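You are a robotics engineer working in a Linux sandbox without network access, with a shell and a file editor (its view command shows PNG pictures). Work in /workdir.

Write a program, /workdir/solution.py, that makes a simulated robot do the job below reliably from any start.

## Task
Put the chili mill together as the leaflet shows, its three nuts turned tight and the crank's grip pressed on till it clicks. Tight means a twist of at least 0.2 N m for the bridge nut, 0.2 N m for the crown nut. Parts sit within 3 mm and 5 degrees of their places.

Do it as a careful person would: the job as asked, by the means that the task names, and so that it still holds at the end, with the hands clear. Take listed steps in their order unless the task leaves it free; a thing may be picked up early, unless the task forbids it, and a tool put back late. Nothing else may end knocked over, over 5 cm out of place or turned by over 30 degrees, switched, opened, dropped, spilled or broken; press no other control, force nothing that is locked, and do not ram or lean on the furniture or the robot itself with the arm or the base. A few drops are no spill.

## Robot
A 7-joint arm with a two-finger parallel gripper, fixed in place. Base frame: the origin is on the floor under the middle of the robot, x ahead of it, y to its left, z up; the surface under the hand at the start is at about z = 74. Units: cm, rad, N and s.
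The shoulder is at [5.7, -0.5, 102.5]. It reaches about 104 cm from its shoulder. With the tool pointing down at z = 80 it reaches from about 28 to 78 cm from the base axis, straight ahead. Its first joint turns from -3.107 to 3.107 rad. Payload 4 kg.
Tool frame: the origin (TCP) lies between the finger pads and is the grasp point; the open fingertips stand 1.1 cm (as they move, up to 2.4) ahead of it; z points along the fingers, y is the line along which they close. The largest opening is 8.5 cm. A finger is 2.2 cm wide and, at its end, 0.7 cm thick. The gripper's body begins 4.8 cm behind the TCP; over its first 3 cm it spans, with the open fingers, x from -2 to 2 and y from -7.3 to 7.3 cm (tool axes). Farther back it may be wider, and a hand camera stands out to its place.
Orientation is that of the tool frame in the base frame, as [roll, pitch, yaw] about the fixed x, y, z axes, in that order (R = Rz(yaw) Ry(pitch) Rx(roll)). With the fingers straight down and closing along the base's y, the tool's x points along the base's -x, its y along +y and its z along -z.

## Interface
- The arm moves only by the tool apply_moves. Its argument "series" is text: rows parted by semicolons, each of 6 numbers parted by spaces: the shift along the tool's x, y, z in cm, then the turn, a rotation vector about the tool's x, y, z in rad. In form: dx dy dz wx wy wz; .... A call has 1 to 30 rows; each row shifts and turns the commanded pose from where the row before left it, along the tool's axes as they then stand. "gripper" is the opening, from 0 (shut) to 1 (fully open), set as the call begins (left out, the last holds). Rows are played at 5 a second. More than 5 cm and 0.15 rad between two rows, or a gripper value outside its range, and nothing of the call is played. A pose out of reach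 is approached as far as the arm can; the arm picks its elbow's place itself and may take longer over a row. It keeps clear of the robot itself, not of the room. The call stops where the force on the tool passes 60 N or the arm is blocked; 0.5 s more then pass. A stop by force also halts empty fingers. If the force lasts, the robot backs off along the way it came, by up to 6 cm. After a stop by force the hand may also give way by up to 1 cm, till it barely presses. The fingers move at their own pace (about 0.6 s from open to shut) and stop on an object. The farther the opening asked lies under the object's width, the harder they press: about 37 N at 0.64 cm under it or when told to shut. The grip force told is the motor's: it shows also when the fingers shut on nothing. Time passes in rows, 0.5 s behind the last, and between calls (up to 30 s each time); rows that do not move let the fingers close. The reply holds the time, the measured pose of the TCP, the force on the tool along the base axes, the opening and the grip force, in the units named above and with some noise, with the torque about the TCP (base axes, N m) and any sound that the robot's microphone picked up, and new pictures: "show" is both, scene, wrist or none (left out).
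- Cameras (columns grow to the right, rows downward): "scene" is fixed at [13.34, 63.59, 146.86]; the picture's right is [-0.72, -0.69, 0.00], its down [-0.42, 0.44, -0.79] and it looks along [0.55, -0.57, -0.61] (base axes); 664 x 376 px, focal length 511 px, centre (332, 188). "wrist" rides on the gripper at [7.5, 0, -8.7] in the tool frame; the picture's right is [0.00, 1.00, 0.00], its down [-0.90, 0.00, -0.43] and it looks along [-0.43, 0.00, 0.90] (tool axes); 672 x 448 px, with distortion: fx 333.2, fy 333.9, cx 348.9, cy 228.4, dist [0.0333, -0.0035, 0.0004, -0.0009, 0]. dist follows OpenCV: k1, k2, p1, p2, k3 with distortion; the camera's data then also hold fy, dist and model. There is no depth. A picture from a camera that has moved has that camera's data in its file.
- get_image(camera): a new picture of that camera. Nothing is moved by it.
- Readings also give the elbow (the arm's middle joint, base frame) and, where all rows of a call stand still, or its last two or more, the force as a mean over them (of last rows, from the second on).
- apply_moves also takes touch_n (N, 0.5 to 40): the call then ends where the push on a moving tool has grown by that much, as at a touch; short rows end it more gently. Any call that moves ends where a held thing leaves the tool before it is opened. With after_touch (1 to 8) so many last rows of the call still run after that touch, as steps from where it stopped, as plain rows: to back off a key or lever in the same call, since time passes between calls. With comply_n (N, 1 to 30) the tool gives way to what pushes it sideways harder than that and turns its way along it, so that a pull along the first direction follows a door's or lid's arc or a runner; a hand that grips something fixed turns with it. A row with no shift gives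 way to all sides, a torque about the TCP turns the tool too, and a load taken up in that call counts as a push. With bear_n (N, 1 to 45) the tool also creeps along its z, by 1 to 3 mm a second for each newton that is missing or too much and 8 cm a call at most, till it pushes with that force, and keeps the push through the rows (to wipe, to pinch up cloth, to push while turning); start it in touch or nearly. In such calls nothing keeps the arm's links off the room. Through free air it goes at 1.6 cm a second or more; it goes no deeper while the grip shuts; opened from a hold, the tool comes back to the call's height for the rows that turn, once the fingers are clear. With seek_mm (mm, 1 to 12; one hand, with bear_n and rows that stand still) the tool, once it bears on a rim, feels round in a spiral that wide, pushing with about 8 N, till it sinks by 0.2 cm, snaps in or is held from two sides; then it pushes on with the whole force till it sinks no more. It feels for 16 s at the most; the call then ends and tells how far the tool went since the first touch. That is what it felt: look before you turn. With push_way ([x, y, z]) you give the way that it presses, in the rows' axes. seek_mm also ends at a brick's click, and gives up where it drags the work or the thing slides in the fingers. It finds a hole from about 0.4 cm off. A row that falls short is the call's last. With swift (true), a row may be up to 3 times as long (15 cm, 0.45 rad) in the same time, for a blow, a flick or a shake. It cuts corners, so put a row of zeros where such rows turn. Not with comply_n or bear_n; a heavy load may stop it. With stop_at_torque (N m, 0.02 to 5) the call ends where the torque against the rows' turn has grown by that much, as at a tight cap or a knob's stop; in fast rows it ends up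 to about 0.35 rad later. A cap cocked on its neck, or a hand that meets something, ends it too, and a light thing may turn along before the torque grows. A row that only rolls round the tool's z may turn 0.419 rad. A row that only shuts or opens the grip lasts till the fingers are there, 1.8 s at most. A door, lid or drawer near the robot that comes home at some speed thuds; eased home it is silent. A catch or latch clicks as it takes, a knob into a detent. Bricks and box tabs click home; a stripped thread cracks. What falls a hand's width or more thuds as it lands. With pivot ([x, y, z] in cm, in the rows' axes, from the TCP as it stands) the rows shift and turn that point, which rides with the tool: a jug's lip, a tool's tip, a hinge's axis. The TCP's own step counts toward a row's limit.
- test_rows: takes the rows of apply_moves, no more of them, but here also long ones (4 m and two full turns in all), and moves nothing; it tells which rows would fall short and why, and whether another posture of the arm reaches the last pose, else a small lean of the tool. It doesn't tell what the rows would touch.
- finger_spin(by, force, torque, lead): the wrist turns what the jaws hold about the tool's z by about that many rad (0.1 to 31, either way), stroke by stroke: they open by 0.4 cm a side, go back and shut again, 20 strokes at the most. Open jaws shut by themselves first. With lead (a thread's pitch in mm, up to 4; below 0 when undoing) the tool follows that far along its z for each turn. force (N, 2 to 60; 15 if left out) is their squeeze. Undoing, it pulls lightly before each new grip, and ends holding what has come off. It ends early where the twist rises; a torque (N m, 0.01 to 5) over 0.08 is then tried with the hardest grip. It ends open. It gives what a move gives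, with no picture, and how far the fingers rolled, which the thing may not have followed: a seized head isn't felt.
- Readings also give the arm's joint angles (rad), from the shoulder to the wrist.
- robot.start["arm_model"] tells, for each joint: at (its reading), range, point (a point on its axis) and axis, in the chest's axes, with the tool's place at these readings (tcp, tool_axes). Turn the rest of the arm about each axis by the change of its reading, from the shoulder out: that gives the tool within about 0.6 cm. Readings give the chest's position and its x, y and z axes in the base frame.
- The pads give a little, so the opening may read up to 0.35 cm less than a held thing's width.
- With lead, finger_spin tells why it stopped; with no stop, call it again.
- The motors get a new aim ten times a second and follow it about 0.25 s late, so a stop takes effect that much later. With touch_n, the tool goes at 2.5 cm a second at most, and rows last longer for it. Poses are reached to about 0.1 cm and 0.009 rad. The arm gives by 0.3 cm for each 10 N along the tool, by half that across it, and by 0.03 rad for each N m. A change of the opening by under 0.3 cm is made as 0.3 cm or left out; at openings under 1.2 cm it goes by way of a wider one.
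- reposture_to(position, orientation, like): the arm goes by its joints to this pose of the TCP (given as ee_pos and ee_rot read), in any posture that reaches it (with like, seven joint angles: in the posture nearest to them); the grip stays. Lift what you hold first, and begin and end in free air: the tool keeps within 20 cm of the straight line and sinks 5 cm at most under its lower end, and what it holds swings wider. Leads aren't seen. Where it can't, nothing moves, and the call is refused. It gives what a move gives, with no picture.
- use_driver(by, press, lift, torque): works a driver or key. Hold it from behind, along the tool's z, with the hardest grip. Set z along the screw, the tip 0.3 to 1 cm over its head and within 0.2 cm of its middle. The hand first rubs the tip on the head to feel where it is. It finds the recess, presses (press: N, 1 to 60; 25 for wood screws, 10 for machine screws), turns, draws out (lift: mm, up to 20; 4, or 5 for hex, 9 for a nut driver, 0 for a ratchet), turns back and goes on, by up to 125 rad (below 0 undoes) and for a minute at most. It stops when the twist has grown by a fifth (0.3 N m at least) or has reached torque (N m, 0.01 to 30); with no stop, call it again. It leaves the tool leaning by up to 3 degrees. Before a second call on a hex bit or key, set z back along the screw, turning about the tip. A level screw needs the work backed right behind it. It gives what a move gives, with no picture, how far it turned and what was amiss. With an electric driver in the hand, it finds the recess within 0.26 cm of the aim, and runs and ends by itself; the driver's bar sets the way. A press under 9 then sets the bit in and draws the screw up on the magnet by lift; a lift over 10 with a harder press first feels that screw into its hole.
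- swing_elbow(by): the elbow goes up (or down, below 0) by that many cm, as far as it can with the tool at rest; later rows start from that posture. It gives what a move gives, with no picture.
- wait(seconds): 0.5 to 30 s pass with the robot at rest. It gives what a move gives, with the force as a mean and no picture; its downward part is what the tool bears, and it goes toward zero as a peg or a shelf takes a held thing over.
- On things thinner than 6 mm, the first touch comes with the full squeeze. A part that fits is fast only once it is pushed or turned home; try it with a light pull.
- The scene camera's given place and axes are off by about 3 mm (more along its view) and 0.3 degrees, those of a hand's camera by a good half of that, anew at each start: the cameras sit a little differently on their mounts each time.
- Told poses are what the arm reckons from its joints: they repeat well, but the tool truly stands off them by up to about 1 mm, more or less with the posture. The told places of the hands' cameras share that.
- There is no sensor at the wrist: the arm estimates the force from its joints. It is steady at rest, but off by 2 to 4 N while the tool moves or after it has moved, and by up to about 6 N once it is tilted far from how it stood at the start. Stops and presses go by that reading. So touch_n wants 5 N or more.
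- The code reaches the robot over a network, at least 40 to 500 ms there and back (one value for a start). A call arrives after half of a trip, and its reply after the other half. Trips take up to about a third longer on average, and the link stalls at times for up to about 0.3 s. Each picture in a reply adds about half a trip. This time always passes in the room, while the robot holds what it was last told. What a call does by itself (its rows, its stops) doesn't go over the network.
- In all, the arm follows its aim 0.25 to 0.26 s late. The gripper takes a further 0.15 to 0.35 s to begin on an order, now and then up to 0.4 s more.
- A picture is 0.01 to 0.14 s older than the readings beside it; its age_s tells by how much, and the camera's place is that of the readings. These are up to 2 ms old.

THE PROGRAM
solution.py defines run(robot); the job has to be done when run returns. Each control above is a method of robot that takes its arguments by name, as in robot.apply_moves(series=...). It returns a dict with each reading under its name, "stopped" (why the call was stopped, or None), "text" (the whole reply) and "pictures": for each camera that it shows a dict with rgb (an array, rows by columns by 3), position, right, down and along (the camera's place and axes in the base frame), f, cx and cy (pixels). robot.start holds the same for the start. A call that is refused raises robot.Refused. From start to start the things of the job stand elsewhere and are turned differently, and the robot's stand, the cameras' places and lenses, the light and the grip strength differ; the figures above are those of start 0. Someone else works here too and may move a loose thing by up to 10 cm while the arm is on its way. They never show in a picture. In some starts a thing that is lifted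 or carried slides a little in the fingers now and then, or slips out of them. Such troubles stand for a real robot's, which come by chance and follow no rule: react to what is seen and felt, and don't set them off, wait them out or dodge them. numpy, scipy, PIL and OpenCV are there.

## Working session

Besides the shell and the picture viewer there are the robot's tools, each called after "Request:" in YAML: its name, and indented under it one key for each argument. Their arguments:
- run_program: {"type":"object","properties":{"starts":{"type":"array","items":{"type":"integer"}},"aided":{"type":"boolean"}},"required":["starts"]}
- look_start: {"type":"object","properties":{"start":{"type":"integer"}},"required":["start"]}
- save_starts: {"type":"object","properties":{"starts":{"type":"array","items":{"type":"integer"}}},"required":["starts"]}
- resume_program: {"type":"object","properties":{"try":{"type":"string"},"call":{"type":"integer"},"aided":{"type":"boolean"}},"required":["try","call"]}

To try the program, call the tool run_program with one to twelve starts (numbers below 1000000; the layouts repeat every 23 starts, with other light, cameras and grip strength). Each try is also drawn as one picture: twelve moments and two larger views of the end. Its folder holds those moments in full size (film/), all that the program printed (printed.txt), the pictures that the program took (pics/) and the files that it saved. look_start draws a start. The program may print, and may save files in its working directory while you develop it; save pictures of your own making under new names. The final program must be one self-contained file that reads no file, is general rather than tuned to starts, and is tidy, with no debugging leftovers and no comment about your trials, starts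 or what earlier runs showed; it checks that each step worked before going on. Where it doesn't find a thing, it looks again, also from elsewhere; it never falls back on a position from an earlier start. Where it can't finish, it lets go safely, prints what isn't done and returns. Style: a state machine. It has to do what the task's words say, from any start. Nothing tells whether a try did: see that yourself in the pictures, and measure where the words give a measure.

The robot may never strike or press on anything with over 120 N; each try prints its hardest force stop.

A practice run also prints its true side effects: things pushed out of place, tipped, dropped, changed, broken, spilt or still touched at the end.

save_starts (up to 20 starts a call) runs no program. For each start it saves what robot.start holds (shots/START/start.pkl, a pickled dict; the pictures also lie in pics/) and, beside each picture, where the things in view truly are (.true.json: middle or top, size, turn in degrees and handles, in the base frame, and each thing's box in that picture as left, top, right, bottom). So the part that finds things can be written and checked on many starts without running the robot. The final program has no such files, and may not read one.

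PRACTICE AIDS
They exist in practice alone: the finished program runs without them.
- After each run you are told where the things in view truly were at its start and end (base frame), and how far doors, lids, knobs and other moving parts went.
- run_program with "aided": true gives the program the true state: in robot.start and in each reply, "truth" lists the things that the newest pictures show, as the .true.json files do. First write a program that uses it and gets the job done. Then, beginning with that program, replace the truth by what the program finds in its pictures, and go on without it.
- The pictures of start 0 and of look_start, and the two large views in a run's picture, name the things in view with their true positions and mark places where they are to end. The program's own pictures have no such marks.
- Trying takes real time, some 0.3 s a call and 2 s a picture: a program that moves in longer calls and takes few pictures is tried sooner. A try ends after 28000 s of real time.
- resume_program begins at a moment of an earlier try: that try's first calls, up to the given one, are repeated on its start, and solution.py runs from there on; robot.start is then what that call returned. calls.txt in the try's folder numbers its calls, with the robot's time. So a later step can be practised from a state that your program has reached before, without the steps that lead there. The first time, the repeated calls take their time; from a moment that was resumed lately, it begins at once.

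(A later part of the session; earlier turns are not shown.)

```bash
cd /workdir; cat src/k_job.py
```

```text
# ---------------------------------------------------------------- the job

SQUEEZE = 0.8
TOUCH = 6.0
STILL = [np.zeros(6)]
THREAD_PITCH = 1.25
SNUG, TIGHT = 0.07, 0.3
MOST_TROUBLES = 15


class Job:
    """The state machine: each state is a method that does one step, checks it and returns the next state."""

    def __init__(self, robot):
        self.arm = Arm(robot)
        self.room = Room(self.arm)
        self.eyes, self.planner = Eyes(self.room), Planner(self.room)
        self.tries, self.fast = collections.Counter(), set()
        self.name = self.pick = self.seat = self.put = self.load = self.share = self.origin = None
        self.mounting = False

    def run(self):
        state = self.survey
        while state:
            try:
                state = state()
            except Trouble as trouble:
                print(f'{state.__name__}: {trouble}')
                if state in (self.give_up, self.finish):
                    return
                state = self.recover if self.may_try('job', MOST_TROUBLES) else self.give_up

    def may_try(self, what, times):
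        self.tries[what] += 1
        return self.tries[what] <= times

    # ---- finding out what to do

    def survey(self):
        self.eyes.survey([name for name in ('leaflet', 'case') if name not in self.room.bodies] + self.room.loose)
        if 'case' not in self.room.bodies:
            raise Trouble('the case is not in sight')
        return self.locate_case

    def locate_case(self):
        self.eyes.locate_mill()
        return self.choose

    def choose(self):
        room = self.room
        if not room.loose:
            return self.finish
        if not room.mounted and not self.planner.reaches_nuts(room.bodies['case'].pose):
            return self.plan_case_move
        name = self.name = room.loose[0]
        may_be_in = room.at_seat(name) if name in room.bodies else self.tries['take', name]
        if may_be_in and self.may_try(('found in', name), 2):
            room.place(name, room.bodies[name].pose if name in room.bodies else room.seat_of(name).poses[0])
            return self.verify
        if name not in room.bodies:
            raise Trouble(f'the {name} is not in sight')
        return self.plan_mounting

    def begin(self, name, plan, mounting=False):
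        """Takes up a plan for moving a thing, if there is one."""
        if plan:
            self.name, (self.pick, self.seat), self.mounting = name, plan, mounting
        return bool(plan)

    def begin_clearing(self, names):
        """Takes up a plan for moving one of these things out of the way."""
        for name in names[:3]:
            self.eyes.inspect(name)
            if self.may_try(('shift', name), 4) and self.begin(name, self.planner.shifting(name)):
                return True
        return False

    def plan_mounting(self):
        name, planner = self.name, self.planner
        self.eyes.inspect(name)
        if (self.begin(name, planner.mounting(name), mounting=True)
                or self.begin_clearing(planner.in_the_way(name, planner.mounting))
                or self.may_try(('shift', name), 5) and self.begin(name, planner.shifting(name))
                or self.begin_clearing(planner.in_the_way(name, planner.shifting))):
            return self.take
        raise Trouble(f'there is no way to mount the {name}')

    def plan_case_move(self):
        """Brings a case that stands out of reach nearer, after clearing its new place."""
        pose, there = self.planner.nearer_place()
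        if there:
            self.room.place('moved case', pose)
            try:
                found = self.begin_clearing(there)
            finally:
                del self.room.bodies['moved case']
        else:
            found = self.begin('case', self.planner.transfer('case', [Seat([pose])], lambda g: 0.8 < abs(g.pitch) < 1.3))
        if not found:
            raise Trouble('the case cannot be brought in reach')
        return self.take

    # ---- moving a part

    @property
    def width(self):
        return self.pick.grasp.hold.width

    def holds_it(self):
        return -0.35 < self.arm.opening - self.width < 0.4

    def check_hold(self):
        if not self.holds_it():
            raise Trouble(f'the {self.name} is not between the fingers')

    def tool_before(self, distance):
        """The tool's pose with the held part that far before its seat."""
        return self.put.pose.shifted(-self.seat.way * distance) @ self.load.pose.inverse()

    def left_to_go(self):
        return float((self.put.pose.t - (self.arm.pose @ self.load.pose).t) @ self.seat.way)

    def take(self):
        name, pick = self.name, self.pick
        self.room.travel(pick.tool.shifted(-BACK_OFF * pick.tool.axis), pick.opening)
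        body, self.origin = self.room.bodies[name], self.eyes.confirm(name)
        if self.origin is None:
            if not self.may_try(('confirm', name), 6):
                raise Trouble(f'the {name} is not where it was measured')
            return self.locate_case if name == 'case' else self.choose
        tool = self.origin @ body.pose.inverse() @ pick.tool
        self.arm.go(tool.shifted(-2.5 * tool.axis), tool, step=0.5, touch_n=10)
        self.arm.settle(tool)
        self.arm.set_opening(self.width - SQUEEZE)
        self.check_hold()
        if name == 'case':
            return self.move_case
        self.tries['take', name] += 1
        del self.room.bodies[name]
        off = self.arm.pose.local(tool.t) * (1, 0, 1)
        self.load, self.share = self.eyes.in_hand(Body(body.shape, Pose(off) @ pick.grasp.pose.inverse()), self.arm.look())
        return self.lift

    def move_case(self):
        """Takes the case, held low by its spindle, just clear of the board to its new place."""
        start, goal = self.arm.pose, self.seat.poses[0] @ self.pick.grasp.pose
        self.arm.follow([start.shifted(1.5 * UP), goal.shifted(1.5 * UP), goal], step=0.7, rest=1)
        self.room.place('case', self.arm.pose @ self.pick.grasp.pose.inverse())
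        self.arm.set_opening(self.width + 2 * LET_GO)
        self.room.back_off()
        if not self.may_try('case move', 4):
            raise Trouble('the case does not come along')
        return self.locate_case

    def lift(self):
        """Raises the held part off the table, or off the rod that it is on."""
        part = Body(self.load.shape, self.arm.pose @ self.load.pose)
        case = self.room.bodies['case']
        if self.name != 'till' and self.room.over_case(part.middle) and part.lowest > case.lowest + 4:
            self.arm.go(self.arm.pose.shifted(max(1.0, case.highest + 1.5 - part.lowest) * UP), step=0.4, touch_n=9)
        else:
            self.arm.go(self.arm.pose.shifted(3 * UP), step=0.8)
        return self.carry

    def carry(self):
        puts = (self.planner.put(self.name, self.load.pose.inverse(), self.width, self.seat, margin=m) for m in (0.1, -0.05))
        self.put = next(filter(None, puts), None)
        if self.put is None:
            raise Trouble(f'the {self.name} cannot be put down as it is held')
        self.room.carry(self.tool_before(self.put.start), self.width, self.load)
        return self.align

    def align(self):
        """Measures the held part and the mill in one picture."""
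        view, before = self.arm.look(), self.load
        self.check_hold()
        self.load, self.share = self.eyes.in_hand(self.load, view, self.share)
        if self.mounting:
            if not self.eyes.mill_again(view, self.load):
                raise Trouble('the mill is not where it was')
            self.seat = self.room.seat_of(self.name)
            self.put.pose = min(self.seat.poses, key=lambda pose: norm(pose.step_from(self.put.pose)[3:]))
        change = self.load.pose.step_from(before.pose)
        if (norm(change[:3]) > 0.4 or norm(change[3:]) > 0.05) and self.may_try(('slide', self.name), 4):
            return self.carry
        return self.insert

    def feed(self):
        """Moves the part along its way in, slowly where it may meet something, till it is there or touches."""
        entry, end = self.seat.entry, self.put.early or -0.3
        for goal, step in ((entry - 0.8, 0.1), (end + 0.8, 0.4), (end, 0.1)):
            if end <= goal < self.left_to_go() - 0.05:
                if not self.arm.follow([self.tool_before(goal)], step=step, touch_n=TOUCH):
                    break
        self.check_hold()
        return self.left_to_go() < self.put.early + 0.35

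    def feel_in(self):
        """Feels round for the hole. Returns whether the part went in."""
        reply = self.arm.bear(self.seat.way, 8, STILL * 10, seek_mm=4)
        self.check_hold()
        if 'sank' in reply['text']:
            return True
        self.arm.follow([self.tool_before(self.left_to_go() + 0.1)], step=0.2)
        return self.left_to_go() < self.seat.entry - (0.1 if self.name == 'crown' else 0.5)

    def insert(self):
        attempt = self.tries['insert', self.name]
        if self.name == 'till':
            self.put.pose = self.put.pose.shifted(UP * (0, 0.12, -0.1)[attempt % 3])
        start = self.tool_before(self.seat.entry + 0.6)
        self.arm.go(start, step=1.0, rest=1)
        self.arm.settle(start)
        home = self.feed()
        if not self.mounting or (home and not self.seat.threaded):
            return self.release
        if self.name != 'till' and self.feel_in():
            if self.seat.threaded:
                return self.screw
            if self.left_to_go() > self.put.early + 0.35 and not self.feed():
                self.feel_in()
            return self.release
        self.arm.go(self.tool_before(self.put.start), step=0.4, rest=1, touch_n=9)
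        self.tries['insert', self.name] += 1
        if attempt % 3 == 2:
            raise Trouble(f'the {self.name} does not go in')
        return self.align

    def release(self):
        self.room.place(self.name, self.arm.pose @ self.load.pose if self.name == 'till' else self.put.pose)
        self.load = None
        self.arm.set_opening(self.width + LET_GO)
        self.room.back_off()
        if not self.mounting:
            return self.choose
        return {'till': self.push_till, 'grip': self.press_grip}.get(self.name, self.verify)

    # ---- making parts fast

    def nut_tool(self):
        """The easiest plumb pose of the tool round the nut in its seat."""
        hold = HOLDS[kind_of(self.name)][0]
        poses = [pose @ hold.frame @ Pose(UP * (0.7 - tip_reach(hold.width))) for pose in self.room.seat_of(self.name).poses]
        return min(poses, key=self.arm.strain), hold.width

    def spin(self, torque):
        """Turns the nut between the fingers clockwise till it takes that torque, and draws the hand off."""
        for _ in range(5):
            text = self.arm.call('finger_spin', by=20, force=15, torque=torque, lead=THREAD_PITCH)['text']
            if 'rose to the torque' in text:
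                return self.room.back_off()
            if 'hold nothing' in text:
                break
        raise Trouble(f'the {self.name} does not get tight')

    def screw(self):
        """Spins the nut, which the fingers have set on its thread, down."""
        tool, self.load = self.arm.pose, None
        self.room.place(self.name, self.put.pose)
        if angle_between(tool.axis, -self.put.pose.axis) > 0.035:
            self.arm.set_opening(self.width + LET_GO)
            self.arm.go(Pose(self.put.pose(UP * self.put.pose.local(tool.t)[2]), swing(tool.axis, -self.put.pose.axis) @ tool.R))
        self.spin(SNUG if self.name == 'crown' else TIGHT)
        if self.name == 'crown':
            return self.check_crank
        self.fast.add(self.name)
        return self.verify

    def tighten(self):
        """Takes hold of the nut on its thread and turns it tight."""
        tool, width = self.nut_tool()
        tool = tool.shifted(UP * np.clip(self.room.bodies[self.name].lowest - self.room.seat_of(self.name).poses[0].t[2], 0, 0.6))
        self.room.travel(tool.shifted(BACK_OFF * UP), width + 2)
        self.arm.go(tool, step=0.5, touch_n=10)
        self.arm.settle(tool)
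        self.spin(TIGHT)
        self.fast.add(self.name)
        return self.check_crank if self.name == 'crown' else self.verify

    def check_crank(self):
        """Looks whether the crank has kept the leaflet's angle while the crown nut was turned."""
        angle = self.eyes.crank_angle(self.eyes.vantage('crank', self.room.bodies['crank'], 19, []))
        least, most = (-2.5, 2.5) if 'crown' in self.fast else (-0.5, 2.0)
        if not least < np.degrees(angle) < most and self.may_try('square', 4):
            return self.square_crank
        return self.verify if 'crown' in self.fast else self.tighten

    def square_crank(self):
        """Turns the crank to the leaflet's angle by closing the fingers on its pin where that should stand."""
        home = self.room.seat_of('crank').poses[0] @ Pose(R=about_z(np.radians(0.8)))
        off = CRANK_THROW * abs(wrap(home.yaw - self.room.bodies['crank'].pose.yaw))
        tool = home @ Pose((CRANK_THROW, 0, PIN_FOOT + 0.6 + tip_reach(0.6)), HAND_DOWN)
        leans = [Pose(tool.t, turn(lean * home.R[:, 1]) @ tool.R @ about_z(flip))
                 for lean in (0, 0.2, -0.2, 0.4, -0.4) for flip in (0, np.pi)]
        tool = min(leans, key=lambda pose: self.planner.effort(pose, pose.shifted(BACK_OFF * UP)))
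        tool = tool.shifted((home((CRANK_THROW, 0, 0)) - tool(UP * (tip_reach(0.6) - 0.7))) * LEVEL)
        self.fast.discard('crown')
        self.room.travel(tool.shifted(BACK_OFF * UP), min(FULL_OPENING, 2.4 + 2 * off))
        self.arm.go(tool, step=0.5, touch_n=10)
        self.arm.settle(tool)
        self.arm.set_opening(0.3)
        self.arm.set_opening(2.0)
        self.room.place('crank', home)
        self.room.back_off()
        return self.check_crank

    def push_till(self):
        """Pushes the till the rest of its way by the knob."""
        seat = self.room.seat_of('till')
        out = float((seat.poses[0].t - self.room.bodies['till'].pose.t) @ seat.way)
        tool = self.planner.poke('till', seat.poses[0]((0, -6.63, 1.57)), seat.way, out + 0.8)
        start = tool.shifted(-seat.way * (out + 0.8))
        self.room.travel(start.shifted(4 * UP), 0.0)
        self.arm.go(start, step=0.8, touch_n=10)
        if self.arm.follow([tool.shifted(-0.6 * seat.way)], step=0.4, touch_n=8):
            self.arm.follow([tool], step=0.1, touch_n=TOUCH)
        self.room.place('till', seat.poses[0].shifted(self.arm.pose.t - tool.t))
        self.arm.go(self.arm.pose.shifted(-seat.way), self.arm.pose.shifted(4 * UP - seat.way), step=1.0)
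        return self.verify

    def press_grip(self):
        """Presses the grip down on its pin, harder and harder, till it clicks."""
        top = self.room.seat_of('grip').poses[0]((0, 0, 2 * SHAPES['grip'].half[2]))
        tool = self.planner.poke('grip', top, -UP, 3.0)
        self.room.travel(tool.shifted(3 * UP), 0.0)
        self.arm.follow([tool.shifted(-0.3 * UP)], step=0.15, touch_n=TOUCH)
        for force in (15, 25, 35, 45):
            if 'snap' not in self.arm.reply['text']:
                self.arm.bear(-UP, force, STILL * 8)
        if 'snap' in self.arm.reply['text'] or self.arm.pose.t[2] < tool.t[2] + 0.1:
            self.fast.add('grip')
        self.arm.go(self.arm.pose.shifted(4 * UP), step=1.0)
        return self.verify

    # ---- checking

    def verify(self):
        """Looks whether the part sits in its seat, and has it made fast if it is not yet."""
        name, views, off = self.name, [], None
        fasten = {'till': self.push_till, 'grip': self.press_grip}.get(name, self.tighten if SEATS[name].threaded else None)
        while len(views) < 2 and (off is None or off > 0.28):
            body = self.room.bodies[name]
            views.append(self.eyes.vantage(name, body, 15 + 0.9 * body.shape.reach, views))
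            self.eyes.mill_again(views[-1])
            off = self.eyes.off_seat(name, views[-1])
        if off is None:
            del self.room.bodies[name]
            self.fast.discard(name)
            raise Trouble(f'the {name} is not in its seat')
        if off <= 0.28 and (name in self.fast or name == 'till' or not fasten):
            self.room.mounted.append(name)
            return self.choose
        if fasten and self.may_try(('fasten', name), 3):
            return fasten
        raise Trouble(f'the {name} stands {off:.1f} cm out of its seat')

    def recover(self):
        """Gets the hand free, with what it holds set down, and looks at everything anew."""
        self.arm.play(STILL * 3)
        if self.load and self.holds_it() and self.may_try(('rescue', self.name), 3):
            return self.set_aside
        self.empty_hand()
        self.room.back_off()
        return self.survey

    def empty_hand(self):
        """Lowers what the hand still holds till it rests on something, and opens."""
        if self.load and self.holds_it():
            self.arm.follow([self.arm.pose.shifted(-30 * UP)], step=0.3, touch_n=TOUCH)
            self.room.place(self.name, self.arm.pose @ self.load.pose)
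        self.load = None
        self.arm.set_opening(self.arm.opening + 1.2)

    def set_aside(self):
        """Finds a place to set the held part down: a free spot, or where it was taken from."""
        self.mounting = False
        turns = [np.eye(3)] + [turn([0, side * np.pi / 2, 0]) for side in (1, -1) if kind_of(self.name) in ROUND]
        seats = [seat for rotation in turns for seat in self.planner.resting_places(self.name, rotation)]
        for seat in seats + [Seat([self.origin], early=0.3)]:
            if self.planner.put(self.name, self.load.pose.inverse(), self.width, seat):
                self.seat = seat
                return self.lift
        raise Trouble(f'there is no place to set the {self.name} down')

    def give_up(self):
        print('not done:', ', '.join(self.room.loose))
        self.empty_hand()
        return self.finish

    def finish(self):
        self.room.back_off(6.0)
        if not self.room.loose:
            print('the mill is put together')


def run(robot):
    Job(robot).run()
```

```bash
cd /workdir; cat src/b_models.py src/c_hand.py src/f_arm.py src/g_room.py
```

```text
# ---------------------------------------------------------------- what things look like (cm)

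LABELS = ('other', 'board', 'leaflet', 'plate', 'wood', 'seat', 'rods', 'till', 'knob', 'cone', 'ring', 'sleeve',
          'hopper', 'bridge', 'nut', 'washer', 'collar', 'crank', 'crown', 'grip', 'bore')

POST_X, POST_TOP, STUD_TOP, SPINDLE_TOP = 5.7, 13.4, 15.7, 18.3
CASE_FEET, APRON_TOP, CASE_TOP, CASE_FRONT, SEAT_TOP = 0.35, 1.6, 6.6, -5.15, 7.3
CRANK_THROW, CRANK_ANGLE, PIN_FOOT, PIN_TOP = 8.0, np.radians(40), 1.6, 3.6
BOARD_THICKNESS = 1.2

BOARD = Shape(
    [Box((-30, 30), (-16, 16), (0, BOARD_THICKNESS), 'board'), rod(0.65, BOARD_THICKNESS, 2.0, 26, -4.5, 'board'),
     Box((21.6, 22.4), (2.7, 5.3), (BOARD_THICKNESS, 2.3), 'board')]
    + [Box((x - 0.3, x + 0.3), (9.9, 13.1), (BOARD_THICKNESS, 2.2), 'board') for x in (17, 24)]
    + [rod(0.27, BOARD_THICKNESS, 2.2, x, y, 'board') for x, y in ((15, 4), (-21.5, -8.5))])

LEAFLET = Shape([Box((-21, 21), (-0.15, 0.15), (0, length), 'leaflet', Pose((0, foot, 0), turn([lean, 0, 0])))
                 for foot, length, lean in ((-9.55, 29.7, -0.468), (9.55, 27.1, 0.213))])

CASE = Shape(
    [Box((-7.74, 7.74), (-11.44, 6.44), (CASE_FEET, APRON_TOP), 'plate'),
     Box((-6.9, 6.9), (-5.28, 5.28), (5.05, CASE_TOP), 'wood'),
     Box((-6.8, -2.9), (CASE_FRONT, 5.15), (APRON_TOP, 5.05), 'wood'),
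     Box((2.9, 6.8), (CASE_FRONT, 5.15), (APRON_TOP, 5.05), 'wood'),
     Box((-2.9, 2.9), (4.2, 5.15), (APRON_TOP, 5.05), 'wood'),
     tube(2.8, 3.29, CASE_TOP, SEAT_TOP, 'seat'),
     rod(0.4, CASE_TOP, SPINDLE_TOP, label='rods')]
    + [rod(0.65, CASE_TOP, POST_TOP, x, label='rods') for x in (-POST_X, POST_X)]
    + [rod(0.28, POST_TOP, STUD_TOP, x, label='rods') for x in (-POST_X, POST_X)])

SHAPES = {
    'board': BOARD, 'leaflet': LEAFLET, 'case': CASE,
    'till': Shape([Box((-2.72, -2.39), (-4.5, 4.5), (0, 3.1)), Box((2.39, 2.72), (-4.5, 4.5), (0, 3.1)),
                   Box((-2.72, 2.72), (-4.5, -4.17), (0, 3.1)), Box((-2.72, 2.72), (4.17, 4.5), (0, 3.1)),
                   Box((-2.39, 2.39), (-4.17, 4.17), (0, 0.38)),
                   Turned([(0, 0), (0.37, 0), (0.37, 0.8), (0.66, 0.8), (0.89, 1.05), (0.89, 1.9), (0.66, 2.13),
                           (0, 2.13)], Pose((0, -4.5, 1.72), turn([np.pi / 2, 0, 0])), 'knob')]),
    'cone': Shape([Turned([(0.47, 0), (1.6, 0), (1.6, 0.3), (0.95, 2.0), (0.95, 3.2), (0.47, 3.2)])]),
    'ring': Shape([tube(1.72, 2.6, 0, 2.0)]),
    'sleeve': Shape([tube(0.45, 0.79, 0, 3.5)]),
    'hopper': Shape([Turned([(2.78, 0), (3.02, 0), (3.02, 1.6), (4.7, 4.52), (4.7, 5.8), (4.47, 5.8), (4.47, 4.6),
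                             (2.78, 1.7)])]),
    'bridge': Shape([Box((-7, 7), (-1.1, 1.1), (0, 0.8))],
                    [(x, 0, z, r, up) for x, r in ((0, 0.45), (-POST_X, 0.36), (POST_X, 0.36))
                     for z, up in ((0.8, 1), (0, -1))]),
    'nut': Shape([Turned([(0.33, 0), (0.75, 0), (0.75, 0.4), (1.33, 0.4), (1.33, 1.5), (0.33, 1.5)])]),
    'washer': Shape([tube(0.47, 1.09, 0, 0.5)]),
    'collar': Shape([tube(0.48, 1.87, 0, 1.0)]),
    'crank': Shape([tube(0.45, 1.06, 0, PIN_FOOT), Box((0.8, 9.0), (-0.68, 0.68), (1.03, PIN_FOOT)),
                    rod(0.33, PIN_FOOT, PIN_TOP, CRANK_THROW)]),
    'crown': Shape([Turned([(0.42, 0), (1.05, 0), (1.29, 0.27), (1.29, 1.5), (1.08, 1.88), (0.7, 2.2), (0, 2.2),
                            (0, 1.5), (0.42, 1.5)])]),
    'grip': Shape([Turned([(0.42, 0), (1.22, 0), (1.39, 0.25), (1.39, 3.4), (1.17, 3.83), (0.92, 3.97), (0, 3.97),
                           (0, 2.0), (0.42, 2.0)])]),
}
CASE_BLOCK = Shape(CASE.solids[:6])
ROUND = ('cone', 'ring', 'sleeve', 'hopper', 'nut', 'washer', 'collar', 'crown', 'grip')
EITHER_WAY_UP = ('ring', 'sleeve', 'washer', 'collar', 'bridge')
PARTS = ('till', 'cone', 'ring', 'sleeve', 'hopper', 'bridge', 'first nut', 'second nut', 'washer', 'collar', 'crank',
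         'crown', 'grip')


def kind_of(name):
    return name.split()[-1]


def labels_of(kind):
    return {'till': ('till', 'knob'), 'case': ('plate', 'wood', 'seat')}.get(kind, (kind,))


# ---------------------------------------------------------------- the hand, in the tool frame

FULL_OPENING = 8.5
CAMERA_MOUNT = Pose((7.5, 0, -8.765), np.c_[(0, 1, 0), (-0.9023, 0, -0.4311), (-0.4311, 0, 0.9023)])
HAND_BODY = Shape([Box((-2, 2), (-3.8, 3.8), (-9, -6.3)), rod(3.9, -20, -8.3), rod(4.8, -34, -20),
                   Box((6.0, 10.2), (-1.5, 1.5), (-12.2, -7.9)), Box((3, 8.2), (-4.9, 4.9), (-19.5, -12.6)),
                   Box((-5.6, -3.5), (-2.5, 2.5), (-12.5, -7.6))])
PAD_LINES = (((1.1, 4.919, -2.4), (1.1, 4.919, 0.2), 14), ((1.1, 4.398, -2.4), (1.1, 4.398, 0.2), 14),
             ((-1.1, 4.262, -2.4), (-1.1, 4.262, 0.2), 14), ((-0.4, 4.29, 1.1), (0.4, 4.29, 1.1), 5),
             ((1.1, 4.55, -2.709), (1.1, 4.9, -2.709), 4), ((0.9, 4.35, 0.976), (0.9, 4.8, 0.976), 4),
             ((-1.1, 4.33, -2.692), (-1.1, 4.45, -2.692), 2))


def tip_reach(opening):
    """How far the fingertips stand ahead of the tool point; they swing forward as they close."""
    return 5.7 * np.sqrt(1 - (opening / 11.4 - 0.093) ** 2) - 3.27


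def link(a, b, half_width, half_thickness):
    (ya, za), (yb, zb) = a, b
    at = Pose((0, ya, za), turn([np.arctan2(ya - yb, zb - za), 0, 0]))
    return Box((-half_width, half_width), (-half_thickness, half_thickness),
               (-half_thickness, np.hypot(yb - ya, zb - za) + half_thickness), at=at)


@functools.lru_cache(None)
def _fingers(opening):
    h, tip = opening / 2, tip_reach(opening)
    drive = 0.8 * (1 - opening / FULL_OPENING) - 0.12
    knuckle = np.array([3.06 + 3.17 * np.cos(drive), -8.35 + 3.17 * np.sin(drive)])
    pads, links = [], []
    for side in (-1, 1):
        flip = np.array([side, 1])
        pads += [Box((-1.1, 1.1), (side * h, side * (h + 0.72)), (tip - 3.75, tip)),
                 Box((-0.8, 0.8), (side * (h + 0.72), side * (h + 1.4)), (tip - 4.0, tip - 0.75))]
        links += [Box((-1.35, 1.35), (side * (h + 0.3), side * (h + 2.6)), (tip - 5.6, tip - 4.1)),
                  link(flip * (1.32, -7.75), flip * (h + 0.83, tip - 4.55), 1.95, 0.62),
                  link(flip * knuckle, flip * (h + 2.57, tip - 5.1), 1.4, 0.55),
                  link(flip * (3.06, -8.35), flip * knuckle, 1.0, 0.6)]
    return Shape(pads), Shape(links)


def fingers(opening):
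    """The pads and the links that carry them."""
    return _fingers(round(float(np.clip(opening, 0, FULL_OPENING)), 1))


@functools.lru_cache(None)
def hand_points(opening):
    """Surface points of the pads and of the rest of the hand."""
    pads, links = fingers(opening)
    return pads.surface(0.4), np.r_[links.surface(0.9), HAND_BODY.surface(1.3)]


# ---------------------------------------------------------------- the arm

class Trouble(Exception):
    """A step did not go as planned; the job goes on from a fresh look."""


class Arm:
    """Moves the tool through poses given in the base frame and keeps the latest readings."""

    def __init__(self, robot):
        self.robot = robot
        model, chest = robot.start['arm_model'], np.array(robot.start['chest position'], float)
        joints = np.array(model['point'], float)
        self.shoulder = chest + np.r_[joints[0, :2], joints[1, 2]]
        self.upper, self.fore = norm(joints[3] - joints[1]), norm(joints[5] - joints[3])
        self.wrist = norm(model['tcp'] - joints[5])
        self.correction = Pose()
        self.reply, self.pose, self.opening = None, None, None
        self._take(robot.start)

    def _take(self, reply):
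        self.reply = reply
        self.pose = Pose(reply['ee_pos'], Rotation.from_euler('xyz', reply['ee_rot']).as_matrix())
        self.opening = float(reply['width'])
        return reply

    def call(self, control, **arguments):
        try:
            return self._take(getattr(self.robot, control)(**arguments))
        except self.robot.Refused as refusal:
            raise Trouble(f'{control} was refused: {refusal}') from refusal

    def bearing(self, point):
        return float(np.arctan2(point[1] - self.shoulder[1], point[0] - self.shoulder[0]))

    def lean_and_yaw(self, pose):
        """Splits an orientation into a lean off the plumb line and a yaw counted from the arm's own bearing."""
        lean = swing(-UP, pose.axis)
        x = lean.T @ pose.R[:, 0]
        return turn_vector(lean), wrap(np.arctan2(x[1], x[0]) - self.bearing(pose.t))

    def strain(self, pose):
        """How awkward a pose is with the elbow up: 0 is easy, infinite is out of reach."""
        span = pose.t - self.wrist * pose.axis - self.shoulder
        length = norm(span)
        if not 26.0 < length < self.upper + self.fore - 0.35 or math.hypot(span[0], span[1]) < 12:
            return np.inf
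        side = unit(cross(UP, span))
        spread = math.acos((self.upper ** 2 + length ** 2 - self.fore ** 2) / (2 * self.upper * length))
        forearm = unit(span - self.upper * turn(-spread * side) @ unit(span))
        bend = angle_between(forearm, pose.axis)
        if bend > 1.98:
            return np.inf
        inward = pose.axis @ cross(side, forearm)
        skew = math.atan2(abs(pose.axis @ side), abs(inward) + 0.05)
        twist = angle_between(swing(forearm, pose.axis) @ side, -pose.R[:, 1])
        return (max(0, twist + 0.6 * skew - 2.0) * 2 + 0.3 * skew + max(0, length - 70) * 0.2
                + max(0, 29 - length) * 0.3 + max(0, 0.15 - inward) * (0.5 + skew))

    def between(self, start, goal, step=4.5, turn_step=0.13):
        """Poses from start (left out) to goal, turning the wrist the way its range allows."""
        (lean_a, yaw_a), (lean_b, yaw_b) = self.lean_and_yaw(start), self.lean_and_yaw(goal)
        last_joint = self.reply['joint angles'][6]
        if abs(yaw_a) > 2.6 and abs(last_joint) > 1.6 and yaw_a * last_joint < 0:
            yaw_a += np.sign(last_joint) * 2 * np.pi
        if abs(wrap(yaw_b - yaw_a)) < 0.5:
            yaw_b = yaw_a + wrap(yaw_b - yaw_a)
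        yaw_a, yaw_b = yaw_a + self.bearing(start.t), yaw_b + self.bearing(goal.t)
        turning = norm(lean_b - lean_a) + abs(yaw_b - yaw_a)
        count = int(max(1, np.ceil(norm(goal.t - start.t) / step), np.ceil(turning / turn_step)))
        return [Pose(start.t + s * (goal.t - start.t),
                     turn(lean_a + s * (lean_b - lean_a)) @ about_z(yaw_a + s * (yaw_b - yaw_a)) @ HAND_DOWN)
                for s in np.arange(1, count + 1) / count]

    def play(self, rows, **options):
        series = '; '.join(' '.join(f'{value:.5f}' for value in row) for row in rows)
        return self.call('apply_moves', series=series, **options)

    def follow(self, path, step=4.5, rest=0, opening=None, **options):
        """Goes through the poses. Returns False if the arm was stopped or fell short."""
        poses, last = [self.pose], self.pose
        for goal in path:
            poses += self.between(last, goal, step)
            last = goal
        rows = [np.r_[a.local(b.t), turn_vector(a.R.T @ b.R)] for a, b in zip(poses, poses[1:])]
        rows += [np.zeros(6)] * rest
        if opening is not None:
            options['gripper'] = float(np.clip(opening / FULL_OPENING, 0, 1))
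        for first in range(0, len(rows), 30):
            reply = self.play(rows[first:first + 30], **options)
            if reply['stopped'] or 'out of reach' in reply['text']:
                return False
        return True

    def go(self, *path, **options):
        if not self.follow(path, **options):
            raise Trouble(f"the arm did not get there: {self.reply['stopped'] or 'out of reach'}")

    def settle(self, pose):
        """Takes out what the arm's friction has left between the tool and the pose."""
        for _ in range(2):
            if norm(pose.t - self.pose.t) > 0.05:
                self.go(pose, rest=1)

    def bear(self, way, force, rows, **options):
        """Pushes along the way with that force, through the rows."""
        return self.play(rows, bear_n=force, push_way=(way @ self.pose.R).tolist(), **options)

    def set_opening(self, opening):
        self.play([np.zeros(6)] * 3, gripper=float(np.clip(opening / FULL_OPENING, 0, 1)))

    def look(self):
        picture = self.robot.get_image(camera='wrist')['pictures']['wrist']
        view = View(picture, self.opening, self.correction)
        self.pose = view.tool
        return view

    def look_from_above(self):
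        return View(self.robot.get_image(camera='scene')['pictures']['scene'])

    def straighten(self, pose):
        """Goes to a pose with the tool about plumb, the elbow up and the wrist unwound."""
        yaw = self.lean_and_yaw(pose)[1]
        self.call('reposture_to', position=pose.t.tolist(),
                  orientation=Rotation.from_matrix(pose.R).as_euler('xyz').tolist(),
                  like=[self.bearing(pose.t), 0.3, 0.0, 1.4, 0.0, 1.4, float(yaw)])


# ---------------------------------------------------------------- the room and ways through it

class Room:
    """What is known to stand where, and the ways of the hand between those things."""

    def __init__(self, arm):
        self.arm = arm
        self.table = 74.0
        self.bodies = {}
        self.mounted = []

    @property
    def loose(self):
        return [name for name in PARTS if name not in self.mounted]

    def others(self, *names):
        return [body for name, body in self.bodies.items() if name not in names]

    def seat_of(self, name):
        return SEATS[name].at(self.bodies['crank' if name == 'grip' else 'case'].pose)

    def at_seat(self, name):
        """Whether the part is on its way into its seat, or in it."""
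        seat, body = self.seat_of(name), self.bodies[name]
        off = seat.poses[0](body.shape.middle) - body.middle
        upright = abs(body.pose.axis[2]) if kind_of(name) in EITHER_WAY_UP else body.pose.axis[2]
        return upright > 0.98 and norm(cross(off, seat.way)) < 0.6 and -0.6 < off @ seat.way < min(seat.entry, 2.5)

    def place(self, name, pose):
        self.bodies[name] = Body(SHAPES[kind_of(name)], Pose(pose.t, Rotation.from_matrix(pose.R).as_matrix()))

    def place_mill(self, pose):
        """Enters a new pose for the case; the parts on it go along."""
        change = pose @ self.bodies['case'].pose.inverse()
        for name in ['case'] + self.mounted:
            self.place(name, change @ self.bodies[name].pose)

    def floor_at(self, points):
        """The height of the board or the table under points."""
        board = self.bodies['board'].pose
        return self.table + BOARD_THICKNESS * (np.abs(board.local(points)[..., :2]) < BOARD.half[:2]).all(-1)

    def over_case(self, point):
        return 'case' in self.bodies and norm((point - self.bodies['case'].middle) * LEVEL) < 10

    def gap(self, points, pose, skip=(), cap=3.0):
        """The least distance from the points, carried by the pose, to the table and to all bodies but those skipped."""
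        heights = points @ pose.R[2] + pose.t[2]
        least = min(cap, heights.min() - self.table)
        low, high = points.min(0), points.max(0)
        for body in self.others(*skip):
            middle = pose.local(body.middle)
            if least > 0 and norm(middle - np.clip(middle, low, high)) < body.shape.reach + least:
                under = np.flatnonzero(heights < body.highest + least)
                least = body.shape.least_distance((body.pose.inverse() @ pose)(points[under]), least)
        return float(least)

    def hand_gap(self, pose, opening, skip=(), load=None, cap=3.0):
        """The gap round the hand and its load; the bulkier parts of the hand count as somewhat larger."""
        pads, rest = hand_points(round(opening, 1))
        least = self.gap(pads, pose, skip, cap)
        if load is not None:
            least = self.gap(load.shape.surface(), pose @ load.pose, skip, least)
        return least if least < 0 else self.gap(rest, pose, skip, least + 0.3) - 0.3

    def within_reach(self, pose):
        """The pose, drawn in or out along the arm until the arm can take it."""
        outward = unit((pose.t - self.arm.shoulder) * LEVEL)
        sign = -1 if norm(pose.t - self.arm.wrist * pose.axis - self.arm.shoulder) > 45 else 1
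        for shift in np.arange(0, 30, 1.5):
            moved = pose.shifted(sign * shift * outward)
            if np.isfinite(self.arm.strain(moved)) and np.isfinite(self.arm.strain(moved.shifted(-sign * outward))):
                return moved if shift else pose
        return pose

    def is_free(self, start, path, opening, load, margin):
        """Whether the way keeps its margin; near its two ends it only has to keep the gap that they have."""
        ends = [(end, self.hand_gap(end, opening, (), load)) for end in (start, path[-1])]
        poses = [p for a, b in zip([start] + path, path) for p in self.arm.between(a, b, 1.5, 0.12)]
        if not all(np.isfinite(self.arm.strain(p)) for p in poses[2:]):
            return False
        for pose in poses[len(poses) // 2::3] + poses:
            wanted = min([margin] + [gap - 0.12 + 0.12 * norm(pose.t - end.t) for end, gap in ends])
            if self.hand_gap(pose, opening, (), load, margin + 0.1) < wanted:
                return False
        return True

    def route(self, start, goal, opening, load=None, margin=1.8):
        """A free way from start to goal: straight if it can be, else over the things between. None if none."""
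        if self.is_free(start, [goal], opening, load, margin):
            return [goal]
        lowest = min(start.t[2], goal.t[2])
        heights = [h for h in self.table + np.array([9, 14, 20, 26, 31, 37]) if h > lowest]
        for height, back, inward in sorted(itertools.product(heights, (0, 5), (0, 12, 24)),
                                           key=lambda c: c[0] + 2 * c[1] + 0.7 * c[2]):
            ends = []
            for end in (start, goal):
                drawn = end.shifted(-back * end.axis)
                rise = max(0.0, height - drawn.t[2])
                ends.append([drawn] * (back > 0) + [self.within_reach(drawn.shifted(UP * rise * s))
                                                    for s in (0.5, 1) if rise > 0 or s == 1])
            middle = []
            if inward:
                leg = self.arm.between(ends[0][-1], ends[1][-1])
                half = leg[len(leg) // 2]
                middle = [self.within_reach(half.shifted(-inward * unit((half.t - self.arm.shoulder) * LEVEL)))]
            path = ends[0] + middle + ends[1][::-1] + [goal]
            if self.is_free(start, path, opening, load, margin):
                return path
        return None

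    def travel(self, goal, opening, load=None):
        """Moves the hand to the goal by a free way. An empty hand takes the opening on its way."""
        widest = max(opening, self.arm.opening)
        for margin in (1.8, 0.9):
            path = self.route(self.arm.pose, goal, widest, load, margin)
            if path:
                return self.arm.go(*path, rest=1, opening=None if load else opening)
        raise Trouble('there is no free way for the hand')

    def carry(self, goal, opening, load):
        """Takes a held part to the goal, if it can be so, low over the table till it is beside its place."""
        start = self.arm.pose
        away, climb = (start.t - goal.t) * LEVEL, goal.t[2] - start.t[2]
        beside = goal.shifted(unit(away) * min(norm(away), 14))
        for rise in (1.5, 5.0):
            path = [start.shifted(rise * UP), beside.shifted((rise - climb) * UP), beside, goal]
            if climb > rise + 3 and self.is_free(start, path, opening, load, 1.8):
                return self.arm.go(*path, rest=1)
        self.travel(goal, opening, load)

    def back_off(self, distance=4.0):
        """Draws the empty hand away from what it is at, the way that leaves the most room."""
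        tool = self.arm.pose
        ways = [-tool.axis, UP, unit(UP - tool.axis), unit(UP + unit((self.arm.shoulder - tool.t) * LEVEL))]

        def room_along(way):
            poses = [tool.shifted(way * distance * share) for share in (0.15, 0.4, 0.7, 1)]
            gaps = [self.hand_gap(pose, self.arm.opening, cap=1.0) for pose in poses]
            return min(gaps) + 0.05 * sum(gaps) - 2 * (not np.isfinite(self.arm.strain(poses[-1])))

        self.arm.follow([tool.shifted(distance * max(ways, key=room_along))], step=1.0, rest=1)
```

```bash
cd /workdir; cat src/i_plan.py
```

```text
# ---------------------------------------------------------------- ways to hold the parts, and where they belong

class Hold:
    """A place for the pads on a part: the stretch they may touch (x and z ranges about the anchor), and its width."""

    def __init__(self, anchor, width, x, z, yaw=0.0, cost=0.0, firm=True):
        self.frame = Pose(anchor, about_z(yaw) @ HAND_DOWN)
        self.width, self.cost, self.firm = width, cost, firm
        self.stretch = self.frame([(a, 0, -b) for a in np.linspace(*x, 7) for b in np.linspace(*z, 25)])


def round_hold(radius, low, high, *anchors):
    return [Hold((0, 0, z), 2 * radius, (0, 0), (low - z, high - z), cost=0.2 * k) for k, z in enumerate(anchors)]


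HOLDS = {
    'till': [Hold((0, y, 2.2), 5.44, (-1.2, 1.2), (-2.0, 0.8), np.pi / 2, cost) for y, cost in ((-2.2, 0), (-0.4, 0.5))]
    + [Hold((0, 2.2, 2.2), 5.44, (-1.2, 1.2), (-2.0, 0.8), np.pi / 2, 1.0, firm=False)],
    'cone': round_hold(0.95, 2.0, 3.2, 2.7),
    'ring': round_hold(2.6, 0, 2.0, 1.5, 1.0),
    'sleeve': round_hold(0.79, 0, 3.5, 2.5),
    'hopper': [Hold((0, 4.53, 5.3), 0.48, (0, 0), (-0.7, 0.5))],
    'bridge': [Hold((x, 0, 0.4), 2.2, (-1.1, 1.1), (-0.4, 0.4), cost=0.3 * abs(x)) for x in (0, -2.2, 2.2)],
    'nut': round_hold(1.33, 0.4, 1.5, 1.1),
    'washer': round_hold(1.09, 0, 0.5, 0.25),
    'collar': round_hold(1.87, 0, 1.0, 0.5),
    'crank': [Hold((x, 0, 1.3), 1.36, (-1.1, 1.1), (-0.27, 0.3), cost=c) for x, c in ((2.7, 0), (4.0, 0.4), (5.6, 1.2))]
    + [Hold((0, 0, 0.8), 2.12, (0, 0), (-0.8, 0.8), yaw, 1.0, firm=False) for yaw in (-0.6, 0, 0.6)]
    + [Hold((CRANK_THROW, 0, 2.9), 0.66, (0, 0), (-1.2, 0.7), yaw, 1.2, firm=False) for yaw in np.arange(6) * np.pi / 6],
    'crown': round_hold(1.29, 0.27, 1.5, 1.1),
    'grip': round_hold(1.39, 0.25, 3.4, 2.4, 1.9),
    'case': [Hold((0, 0, SEAT_TOP + 2.0), 0.8, (0, 0), (-2, 2), yaw) for yaw in np.arange(12) * np.pi / 12],
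}


class Grasp:
    """The tool's pose in a part's frame."""

    def __init__(self, hold, pose, pitch, cost):
        self.hold, self.pose, self.pitch, self.cost = hold, pose, pitch, cost


@functools.lru_cache(None)
def grasps(kind):
    """All grasps of a part in which only the pads touch it, the best first."""
    found = []
    pitches = np.radians([0] + [s * a for a in (8, 16, 24, 32, 40, 48, 56, 70, 90, 110, 125, 135, 145) for s in (1, -1)])
    for hold, pitch, flip in itertools.product(HOLDS[kind], pitches, (0, np.pi)):
        if flip and kind in ROUND and kind != 'hopper':
            continue
        tip, (pads, rest) = tip_reach(hold.width), hand_points(hold.width + 0.15)
        for depth in (1.2, 0.9, 0.7, 0.5, 0.35, 0.15, 0.0, -0.15):
            pose = hold.frame @ Pose(R=about_z(flip) @ turn([0, pitch, 0])) @ Pose(UP * (depth - tip))
            stretch = pose.local(hold.stretch)
            covered = stretch[(np.abs(stretch[:, 0]) < 1.1) & (stretch[:, 2] < tip)]
            span = norm(np.ptp(covered, axis=0)) if len(covered) else 0
            if span < 0.38 or depth < 0.3 < span - 1.7 and abs(pitch) < 0.6:
                continue
            if SHAPES[kind].distance(pose(pads)).min() > -0.05 and SHAPES[kind].distance(pose(rest)).min() > 0.25:
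                cost = hold.cost + 0.9 * abs(pitch) + 1.2 * max(0, 1.1 - span) + 0.4 * abs(depth - 0.7)
                found.append(Grasp(hold, pose, pitch, cost))
    return sorted(found, key=lambda grasp: grasp.cost)


class Seat:
    """Where a part goes: the poses it may have there, the way in and its length, and how early the hand may let go."""

    def __init__(self, poses, entry=0.0, way=-UP, early=0.0, threaded=False):
        self.poses, self.entry, self.way, self.early, self.threaded = poses, entry, np.array(way, float), early, threaded

    def at(self, frame):
        return Seat([frame @ pose for pose in self.poses], self.entry, frame.R @ self.way, self.early, self.threaded)


def turned(point, count=24, yaw=0.0):
    return [Pose(point, about_z(yaw + 2 * np.pi * k / count)) for k in range(count)]


def on_spindle(height, count=24, yaw=0.0, **options):
    return Seat(turned(UP * height, count, yaw), SPINDLE_TOP - height, **options)


SEATS = {
    'till': Seat([Pose((0, CASE_FRONT + 4.6, APRON_TOP + 0.15))], 9.3, way=(0, 1, 0), early=6.0),
    'cone': on_spindle(CASE_TOP, early=2.0),
    'ring': on_spindle(CASE_TOP, early=2.5),
    'sleeve': on_spindle(9.8, early=1.0),
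    'hopper': on_spindle(SEAT_TOP, early=1.1),
    'bridge': on_spindle(POST_TOP, 2),
    'first nut': Seat(turned((-POST_X, 0, 14.2)), STUD_TOP - 14.2, threaded=True),
    'second nut': Seat(turned((POST_X, 0, 14.2)), STUD_TOP - 14.2, threaded=True),
    'washer': on_spindle(14.2, early=0.3),
    'collar': on_spindle(14.7),
    'crank': on_spindle(15.7, 1, CRANK_ANGLE),
    'crown': on_spindle(17.3, threaded=True),
    'grip': Seat(turned((CRANK_THROW, 0, PIN_FOOT)), PIN_TOP - PIN_FOOT, early=0.5),
}
HOVER = 2.6
BACK_OFF = 3.5
LET_GO = 0.8


class Pick:
    """A grasp with the tool pose and the opening to take it with."""

    def __init__(self, grasp, tool, opening, cost):
        self.grasp, self.tool, self.opening, self.cost = grasp, tool, opening, cost


class Put:
    """The pose of a part in its seat, how far before it the hand lets go, and how far before it the way begins."""

    def __init__(self, pose, early, start, cost):
        self.pose, self.early, self.start, self.cost = pose, early, start, cost


class Planner:
    """Chooses grasps and tool poses that the arm can reach and that keep the hand off everything else."""

    def __init__(self, room):
        self.room, self.arm = room, room.arm

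    def effort(self, *poses):
        return max(self.arm.strain(pose) for pose in poses) + 0.6 * angle_between(poses[0].axis, -UP) ** 2

    def alike(self, name):
        """The poses that a loose part may be taken to have, each with the skew the fingers would turn it by."""
        kind, pose = kind_of(name), self.room.bodies[name].pose
        middle = Pose(SHAPES[kind].middle)
        if kind in ROUND:
            level = cross(UP, pose.axis if abs(pose.axis[2]) < 0.995 else pose.t - self.arm.shoulder)
            y = unit(level - pose.axis * (level @ pose.axis))
            pose = Pose(pose.t, np.c_[cross(y, pose.axis), y, pose.axis])
        poses = [pose]
        if kind in EITHER_WAY_UP:
            poses = [p for p in (pose, pose @ middle @ Pose(R=HAND_DOWN) @ middle.inverse()) if p.axis[2] > -0.5]
        if kind in ROUND:
            return [(p @ Pose(R=about_z(angle)), np.eye(3)) for p in poses for angle in np.radians(np.arange(0, 360, 15))]
        skews = [np.zeros(3)] + [s * np.array(v) for s in (1, -1) for v in ((0, 0, 0.15), (0, 0, 0.3), (0.1, 0, 0))]
        return [(p, turn(skew)) for p in poses for skew in (skews if kind != 'case' else skews[:1])]

    def pick(self, name, grasp, limit=np.inf, ignore=()):
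        """The best way to take the part with that grasp, if there is one that costs less than the limit."""
        options, hold, best = [], grasp.hold, None
        for pose, skew in self.alike(name):
            tool = pose @ Pose(hold.frame.t, skew) @ Pose(-hold.frame.t) @ grasp.pose
            if tool.axis[2] < -0.4:
                options.append((self.effort(tool, tool.shifted(-BACK_OFF * tool.axis), tool.shifted(3 * UP))
                                + 8 * norm(turn_vector(skew)) + 1.5 * abs(tool.R[2, 1]), tool))
        skip = (name, *ignore)
        for cost, tool in sorted(options, key=lambda option: option[0]):
            if cost >= limit:
                break
            if self.room.hand_gap(tool, hold.width, skip, cap=0.1) < 0.09:
                continue
            for spare, extra in ((2.0, 0), (1.0, 0.5)):
                if cost + extra >= limit:
                    break
                opening = min(FULL_OPENING, hold.width + spare)
                gaps = [self.room.hand_gap(tool.shifted(shift), opening, skip, cap=0.8)
                        for shift in (0 * UP, 0.6 * UP, -1.8 * tool.axis, -BACK_OFF * tool.axis)]
                total = cost + extra + 2 * (0.7 - min(0.7, *gaps[1:]))
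                if min(gaps) > 0.09 and total < limit:
                    best, limit = Pick(grasp, tool, opening, total), total - 0.05
        return best

    def put(self, name, held, width, seat, limit=np.inf, ignore=(), margin=0.12):
        """The best way to bring a part to its seat; held is the tool's pose in the part's frame."""
        options, best = [], None
        skip, opening, surface = (name, *ignore), width + LET_GO, SHAPES[kind_of(name)].surface()
        for pose in seat.poses:
            tool = pose @ held
            for hover, extra in ((HOVER, 0), (1.2, 0.4)) if seat.way[2] < -0.5 else ((0.5, 0),):
                start = tool.shifted(-seat.way * (seat.entry + hover))
                cost = self.effort(tool.shifted(-seat.way * seat.early), start, start.shifted(0.3 * UP)) + extra
                if np.isfinite(cost):
                    options.append((cost, pose, seat.entry + hover))
                    break
        for cost, pose, start in sorted(options, key=lambda option: option[0]):
            if cost >= limit:
                break
            if self.room.gap(surface, pose.shifted(-seat.way * start), (*skip, 'case', 'board'), 0.4) < 0.3:
                continue
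            tool = pose @ held

            def gap(before, rise=0.0):
                there = tool.shifted(-seat.way * before + UP * rise)
                least = self.room.hand_gap(there, opening, skip, cap=0.6)
                return least if least < margin else self.room.hand_gap(there, width, skip, cap=least)

            price = 0.7 if seat.way[2] < -0.5 else 0.05
            stops = [e for e in np.linspace(0, seat.early, 1 + int(3.5 * min(seat.early, 3))) if cost + price * e < limit]
            if gap(stops[-1]) < margin:
                continue
            early = next(e for e in stops if gap(e) >= margin)
            least = min([gap(early, 0.5)] + [gap(e, 0.3) for e in np.linspace(start, early, int(start / 1.5) + 1, False)])
            cost += price * early + 2 * (0.5 - min(0.5, least))
            if least > margin and cost < limit:
                best, limit = Put(pose, early, start, cost), cost - 0.05
        return best

    def transfer(self, name, seats, allowed, ignore=()):
        """The best pick after which the part can be put in one of the seats, and that seat; or None."""
        best, limit = None, 9.0
        for grasp in filter(allowed, grasps(kind_of(name))):
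            if grasp.cost + 0.15 >= limit:
                break
            pick = self.pick(name, grasp, limit - grasp.cost, ignore)
            for seat in seats if pick else ():
                put = self.put(name, grasp.pose, grasp.hold.width, seat, limit - grasp.cost - pick.cost, ignore)
                if put:
                    best, limit = (pick, seat), grasp.cost + pick.cost + put.cost
        return best

    def mounting(self, name, ignore=()):
        seat = self.room.seat_of(name)
        return self.transfer(name, [seat], lambda g: g.hold.firm and abs(g.pitch) < (0.01 if seat.threaded else 1.6), ignore)

    def free_spots(self, name):
        """A few places on the board or before it, in easy reach, with room round them for a thing and the hand."""
        board, shape = self.room.bodies['board'].pose, SHAPES[kind_of(name)]
        radius = float(np.hypot(*(shape.corners - shape.middle)[:, :2].T).max())
        room = BOARD.half[:2] - radius - 1.5
        rows = [(y, BOARD_THICKNESS) for y in np.linspace(-room[1], room[1], 13)] + [(room[1] - 2 * BOARD.half[1] - 1, 0)]
        points = board([(x, y, z) for x in np.linspace(-room[0], room[0], 25) for y, z in rows])
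        clear = np.min([solid.distance(board.local(points + UP)) + 2 for solid in BOARD.solids[1:]]
                       + [body.shape.distance(body.pose.local(points + UP * height))
                          for body in self.room.others(name, 'board') for height in (0.5, 3, 7)], axis=0) - radius
        stretch = np.abs(np.linalg.norm((points - self.arm.shoulder) * LEVEL, axis=1) - 52)
        merit = np.minimum(clear, 8) - 0.35 * np.maximum(stretch - 5, 0) + 2 * (points[:, 2] - self.room.table)
        if 'till' in self.room.loose and 'case' in self.room.bodies:
            merit -= np.maximum(0, 7 + radius - np.linalg.norm(points - self.room.bodies['case'].pose((0, -15, 0)), axis=1))
        spots = []
        for k in np.argsort(-merit):
            if clear[k] > 2.3 and len(spots) < 3 and all(norm(points[k] - spot) > 7 for spot in spots):
                spots.append(points[k])
        return spots

    def resting_places(self, name, rotation):
        """Seats on free spots for a part that stands with that rotation, in any heading."""
        shape = SHAPES[kind_of(name)]
        foot = rotation @ shape.middle * LEVEL + UP * (shape.corners @ rotation[2]).min()
        return [Seat([pose @ Pose(-foot, rotation) for pose in turned(spot, 16)], early=0.3) for spot in self.free_spots(name)]

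    def shifting(self, name, ignore=()):
        """How to set a part down upright on a free spot or, where that is too far a turn, on its side."""
        plan = self.transfer(name, self.resting_places(name, np.eye(3)), lambda g: abs(g.pitch) < 1.6, ignore)
        if plan is None and kind_of(name) in ROUND:
            seats = [seat for side in (1, -1) for seat in self.resting_places(name, turn([0, side * np.pi / 2, 0]))]
            plan = self.transfer(name, seats, lambda g: abs(g.pitch) > 1.5, ignore)
        return plan

    def in_the_way(self, name, plan):
        """The loose things without which plan(name) would find a way, the nearest first."""
        bodies, seat = self.room.bodies, self.room.seat_of(name)
        places = bodies[name].middle, seat.poses[0].t - seat.way * (seat.entry + 4)
        near = sorted((other for other in self.room.loose if other != name and other in bodies),
                      key=lambda other: min(norm(bodies[other].middle - p) for p in places) - bodies[other].shape.reach)
        if not plan(name, near):
            return []
        return next((ignore for ignore in [[other] for other in near[:4]] if plan(name, ignore)), near)

    def reaches_nuts(self, case, spare=0.0):
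        """Whether the plumb tool gets over all three nuts of a case that stands there."""
        points = case([(-POST_X, 0, 20.3), (POST_X, 0, 20.3), (0, 0, 23.0)])
        tools = [Pose(point, about_z(self.arm.bearing(point)) @ HAND_DOWN) for point in points]
        return all(np.isfinite(self.arm.strain(tool.shifted(side * spare * tool.R[:, 0]))) for tool in tools for side in (1, -1))

    def nearer_place(self):
        """The closest place on the board where the whole case is in reach, and the loose things that stand there."""
        case, board = self.room.bodies['case'].pose, self.room.bodies['board'].pose
        outline = CASE.solids[0].corners * LEVEL
        ground = Box((-8.2, 8.2), (-11.9, 6.9), (0.5, 6)).surface(1.0)
        lane = Box((-3, 3), (-17, -12), (1.6, 12)).surface(1.0)
        best = (np.inf, None, None)
        for x, y, angle in itertools.product(np.arange(-18, 19, 1.5), np.arange(-18, 19, 1.5), (0, 0.22, -0.22, 0.45, -0.45)):
            pose = Pose((case.t[0] + x, case.t[1] + y, board.t[2] + BOARD_THICKNESS - 0.08), about_z(case.yaw + angle))
            cost = np.hypot(x, y) + 4 * abs(angle)
            if cost >= best[0] or (np.abs(board.local(pose(outline)))[:, :2] > BOARD.half[:2]).any():
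                continue
            if self.reaches_nuts(pose, 2.0) and self.room.gap(np.r_[ground, lane], pose, ('case', *PARTS)) > 0.25:
                swept = np.concatenate([pose(ground) + share * (case.t - pose.t) for share in (0, 0.5)])
                there = [name for name, body in self.room.bodies.items()
                         if name in PARTS and body.shape.least_distance(body.pose.local(swept), 1) < 0.9]
                best = min(best, (cost + 3 * len(there), pose, there), key=lambda b: b[0])
        if best[1] is None:
            raise Trouble('there is no place for the case in reach')
        return best[1:]

    def poke(self, name, point, way, run_up):
        """The pose in which the shut fingers touch the point of a thing, after a free run-up along the way."""
        upright, heading = way[2] < -0.5, np.arctan2(way[1], way[0])
        outward = unit((point - self.arm.shoulder) * LEVEL)
        pads, best = hand_points(0.0)[0], (np.inf, None)
        for lean, pose in itertools.product((0, 0.15, 0.3, 0.5, 0.7), turned(point, 12 if upright else 4, heading)):
            tool = Pose(point, turn(lean * cross(outward, UP)) @ pose.R @ HAND_DOWN)
            tip = pads[pads[:, 2] > tip_reach(0) - 1.0] @ tool.R.T
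            front = tip[tip @ way > (tip @ way).max() - 0.1].mean(0)
            tool = tool.shifted(-front)
            cost = self.effort(tool, tool.shifted(-run_up * way + 3 * UP)) + 2 * lean + 0.5 * abs(tool.R[:, 1] @ way)
            if cost < best[0]:
                gap = min(self.room.hand_gap(tool.shifted(-way * d), 0.0, (name,), cap=0.6) for d in np.linspace(0, run_up, 5))
                best = min(best, (cost + 2 * (0.6 - gap) if gap > 0.1 else np.inf, tool), key=lambda b: b[0])
        if best[1] is None:
            raise Trouble(f'the fingers cannot get at the {name}')
        return best[1]
```

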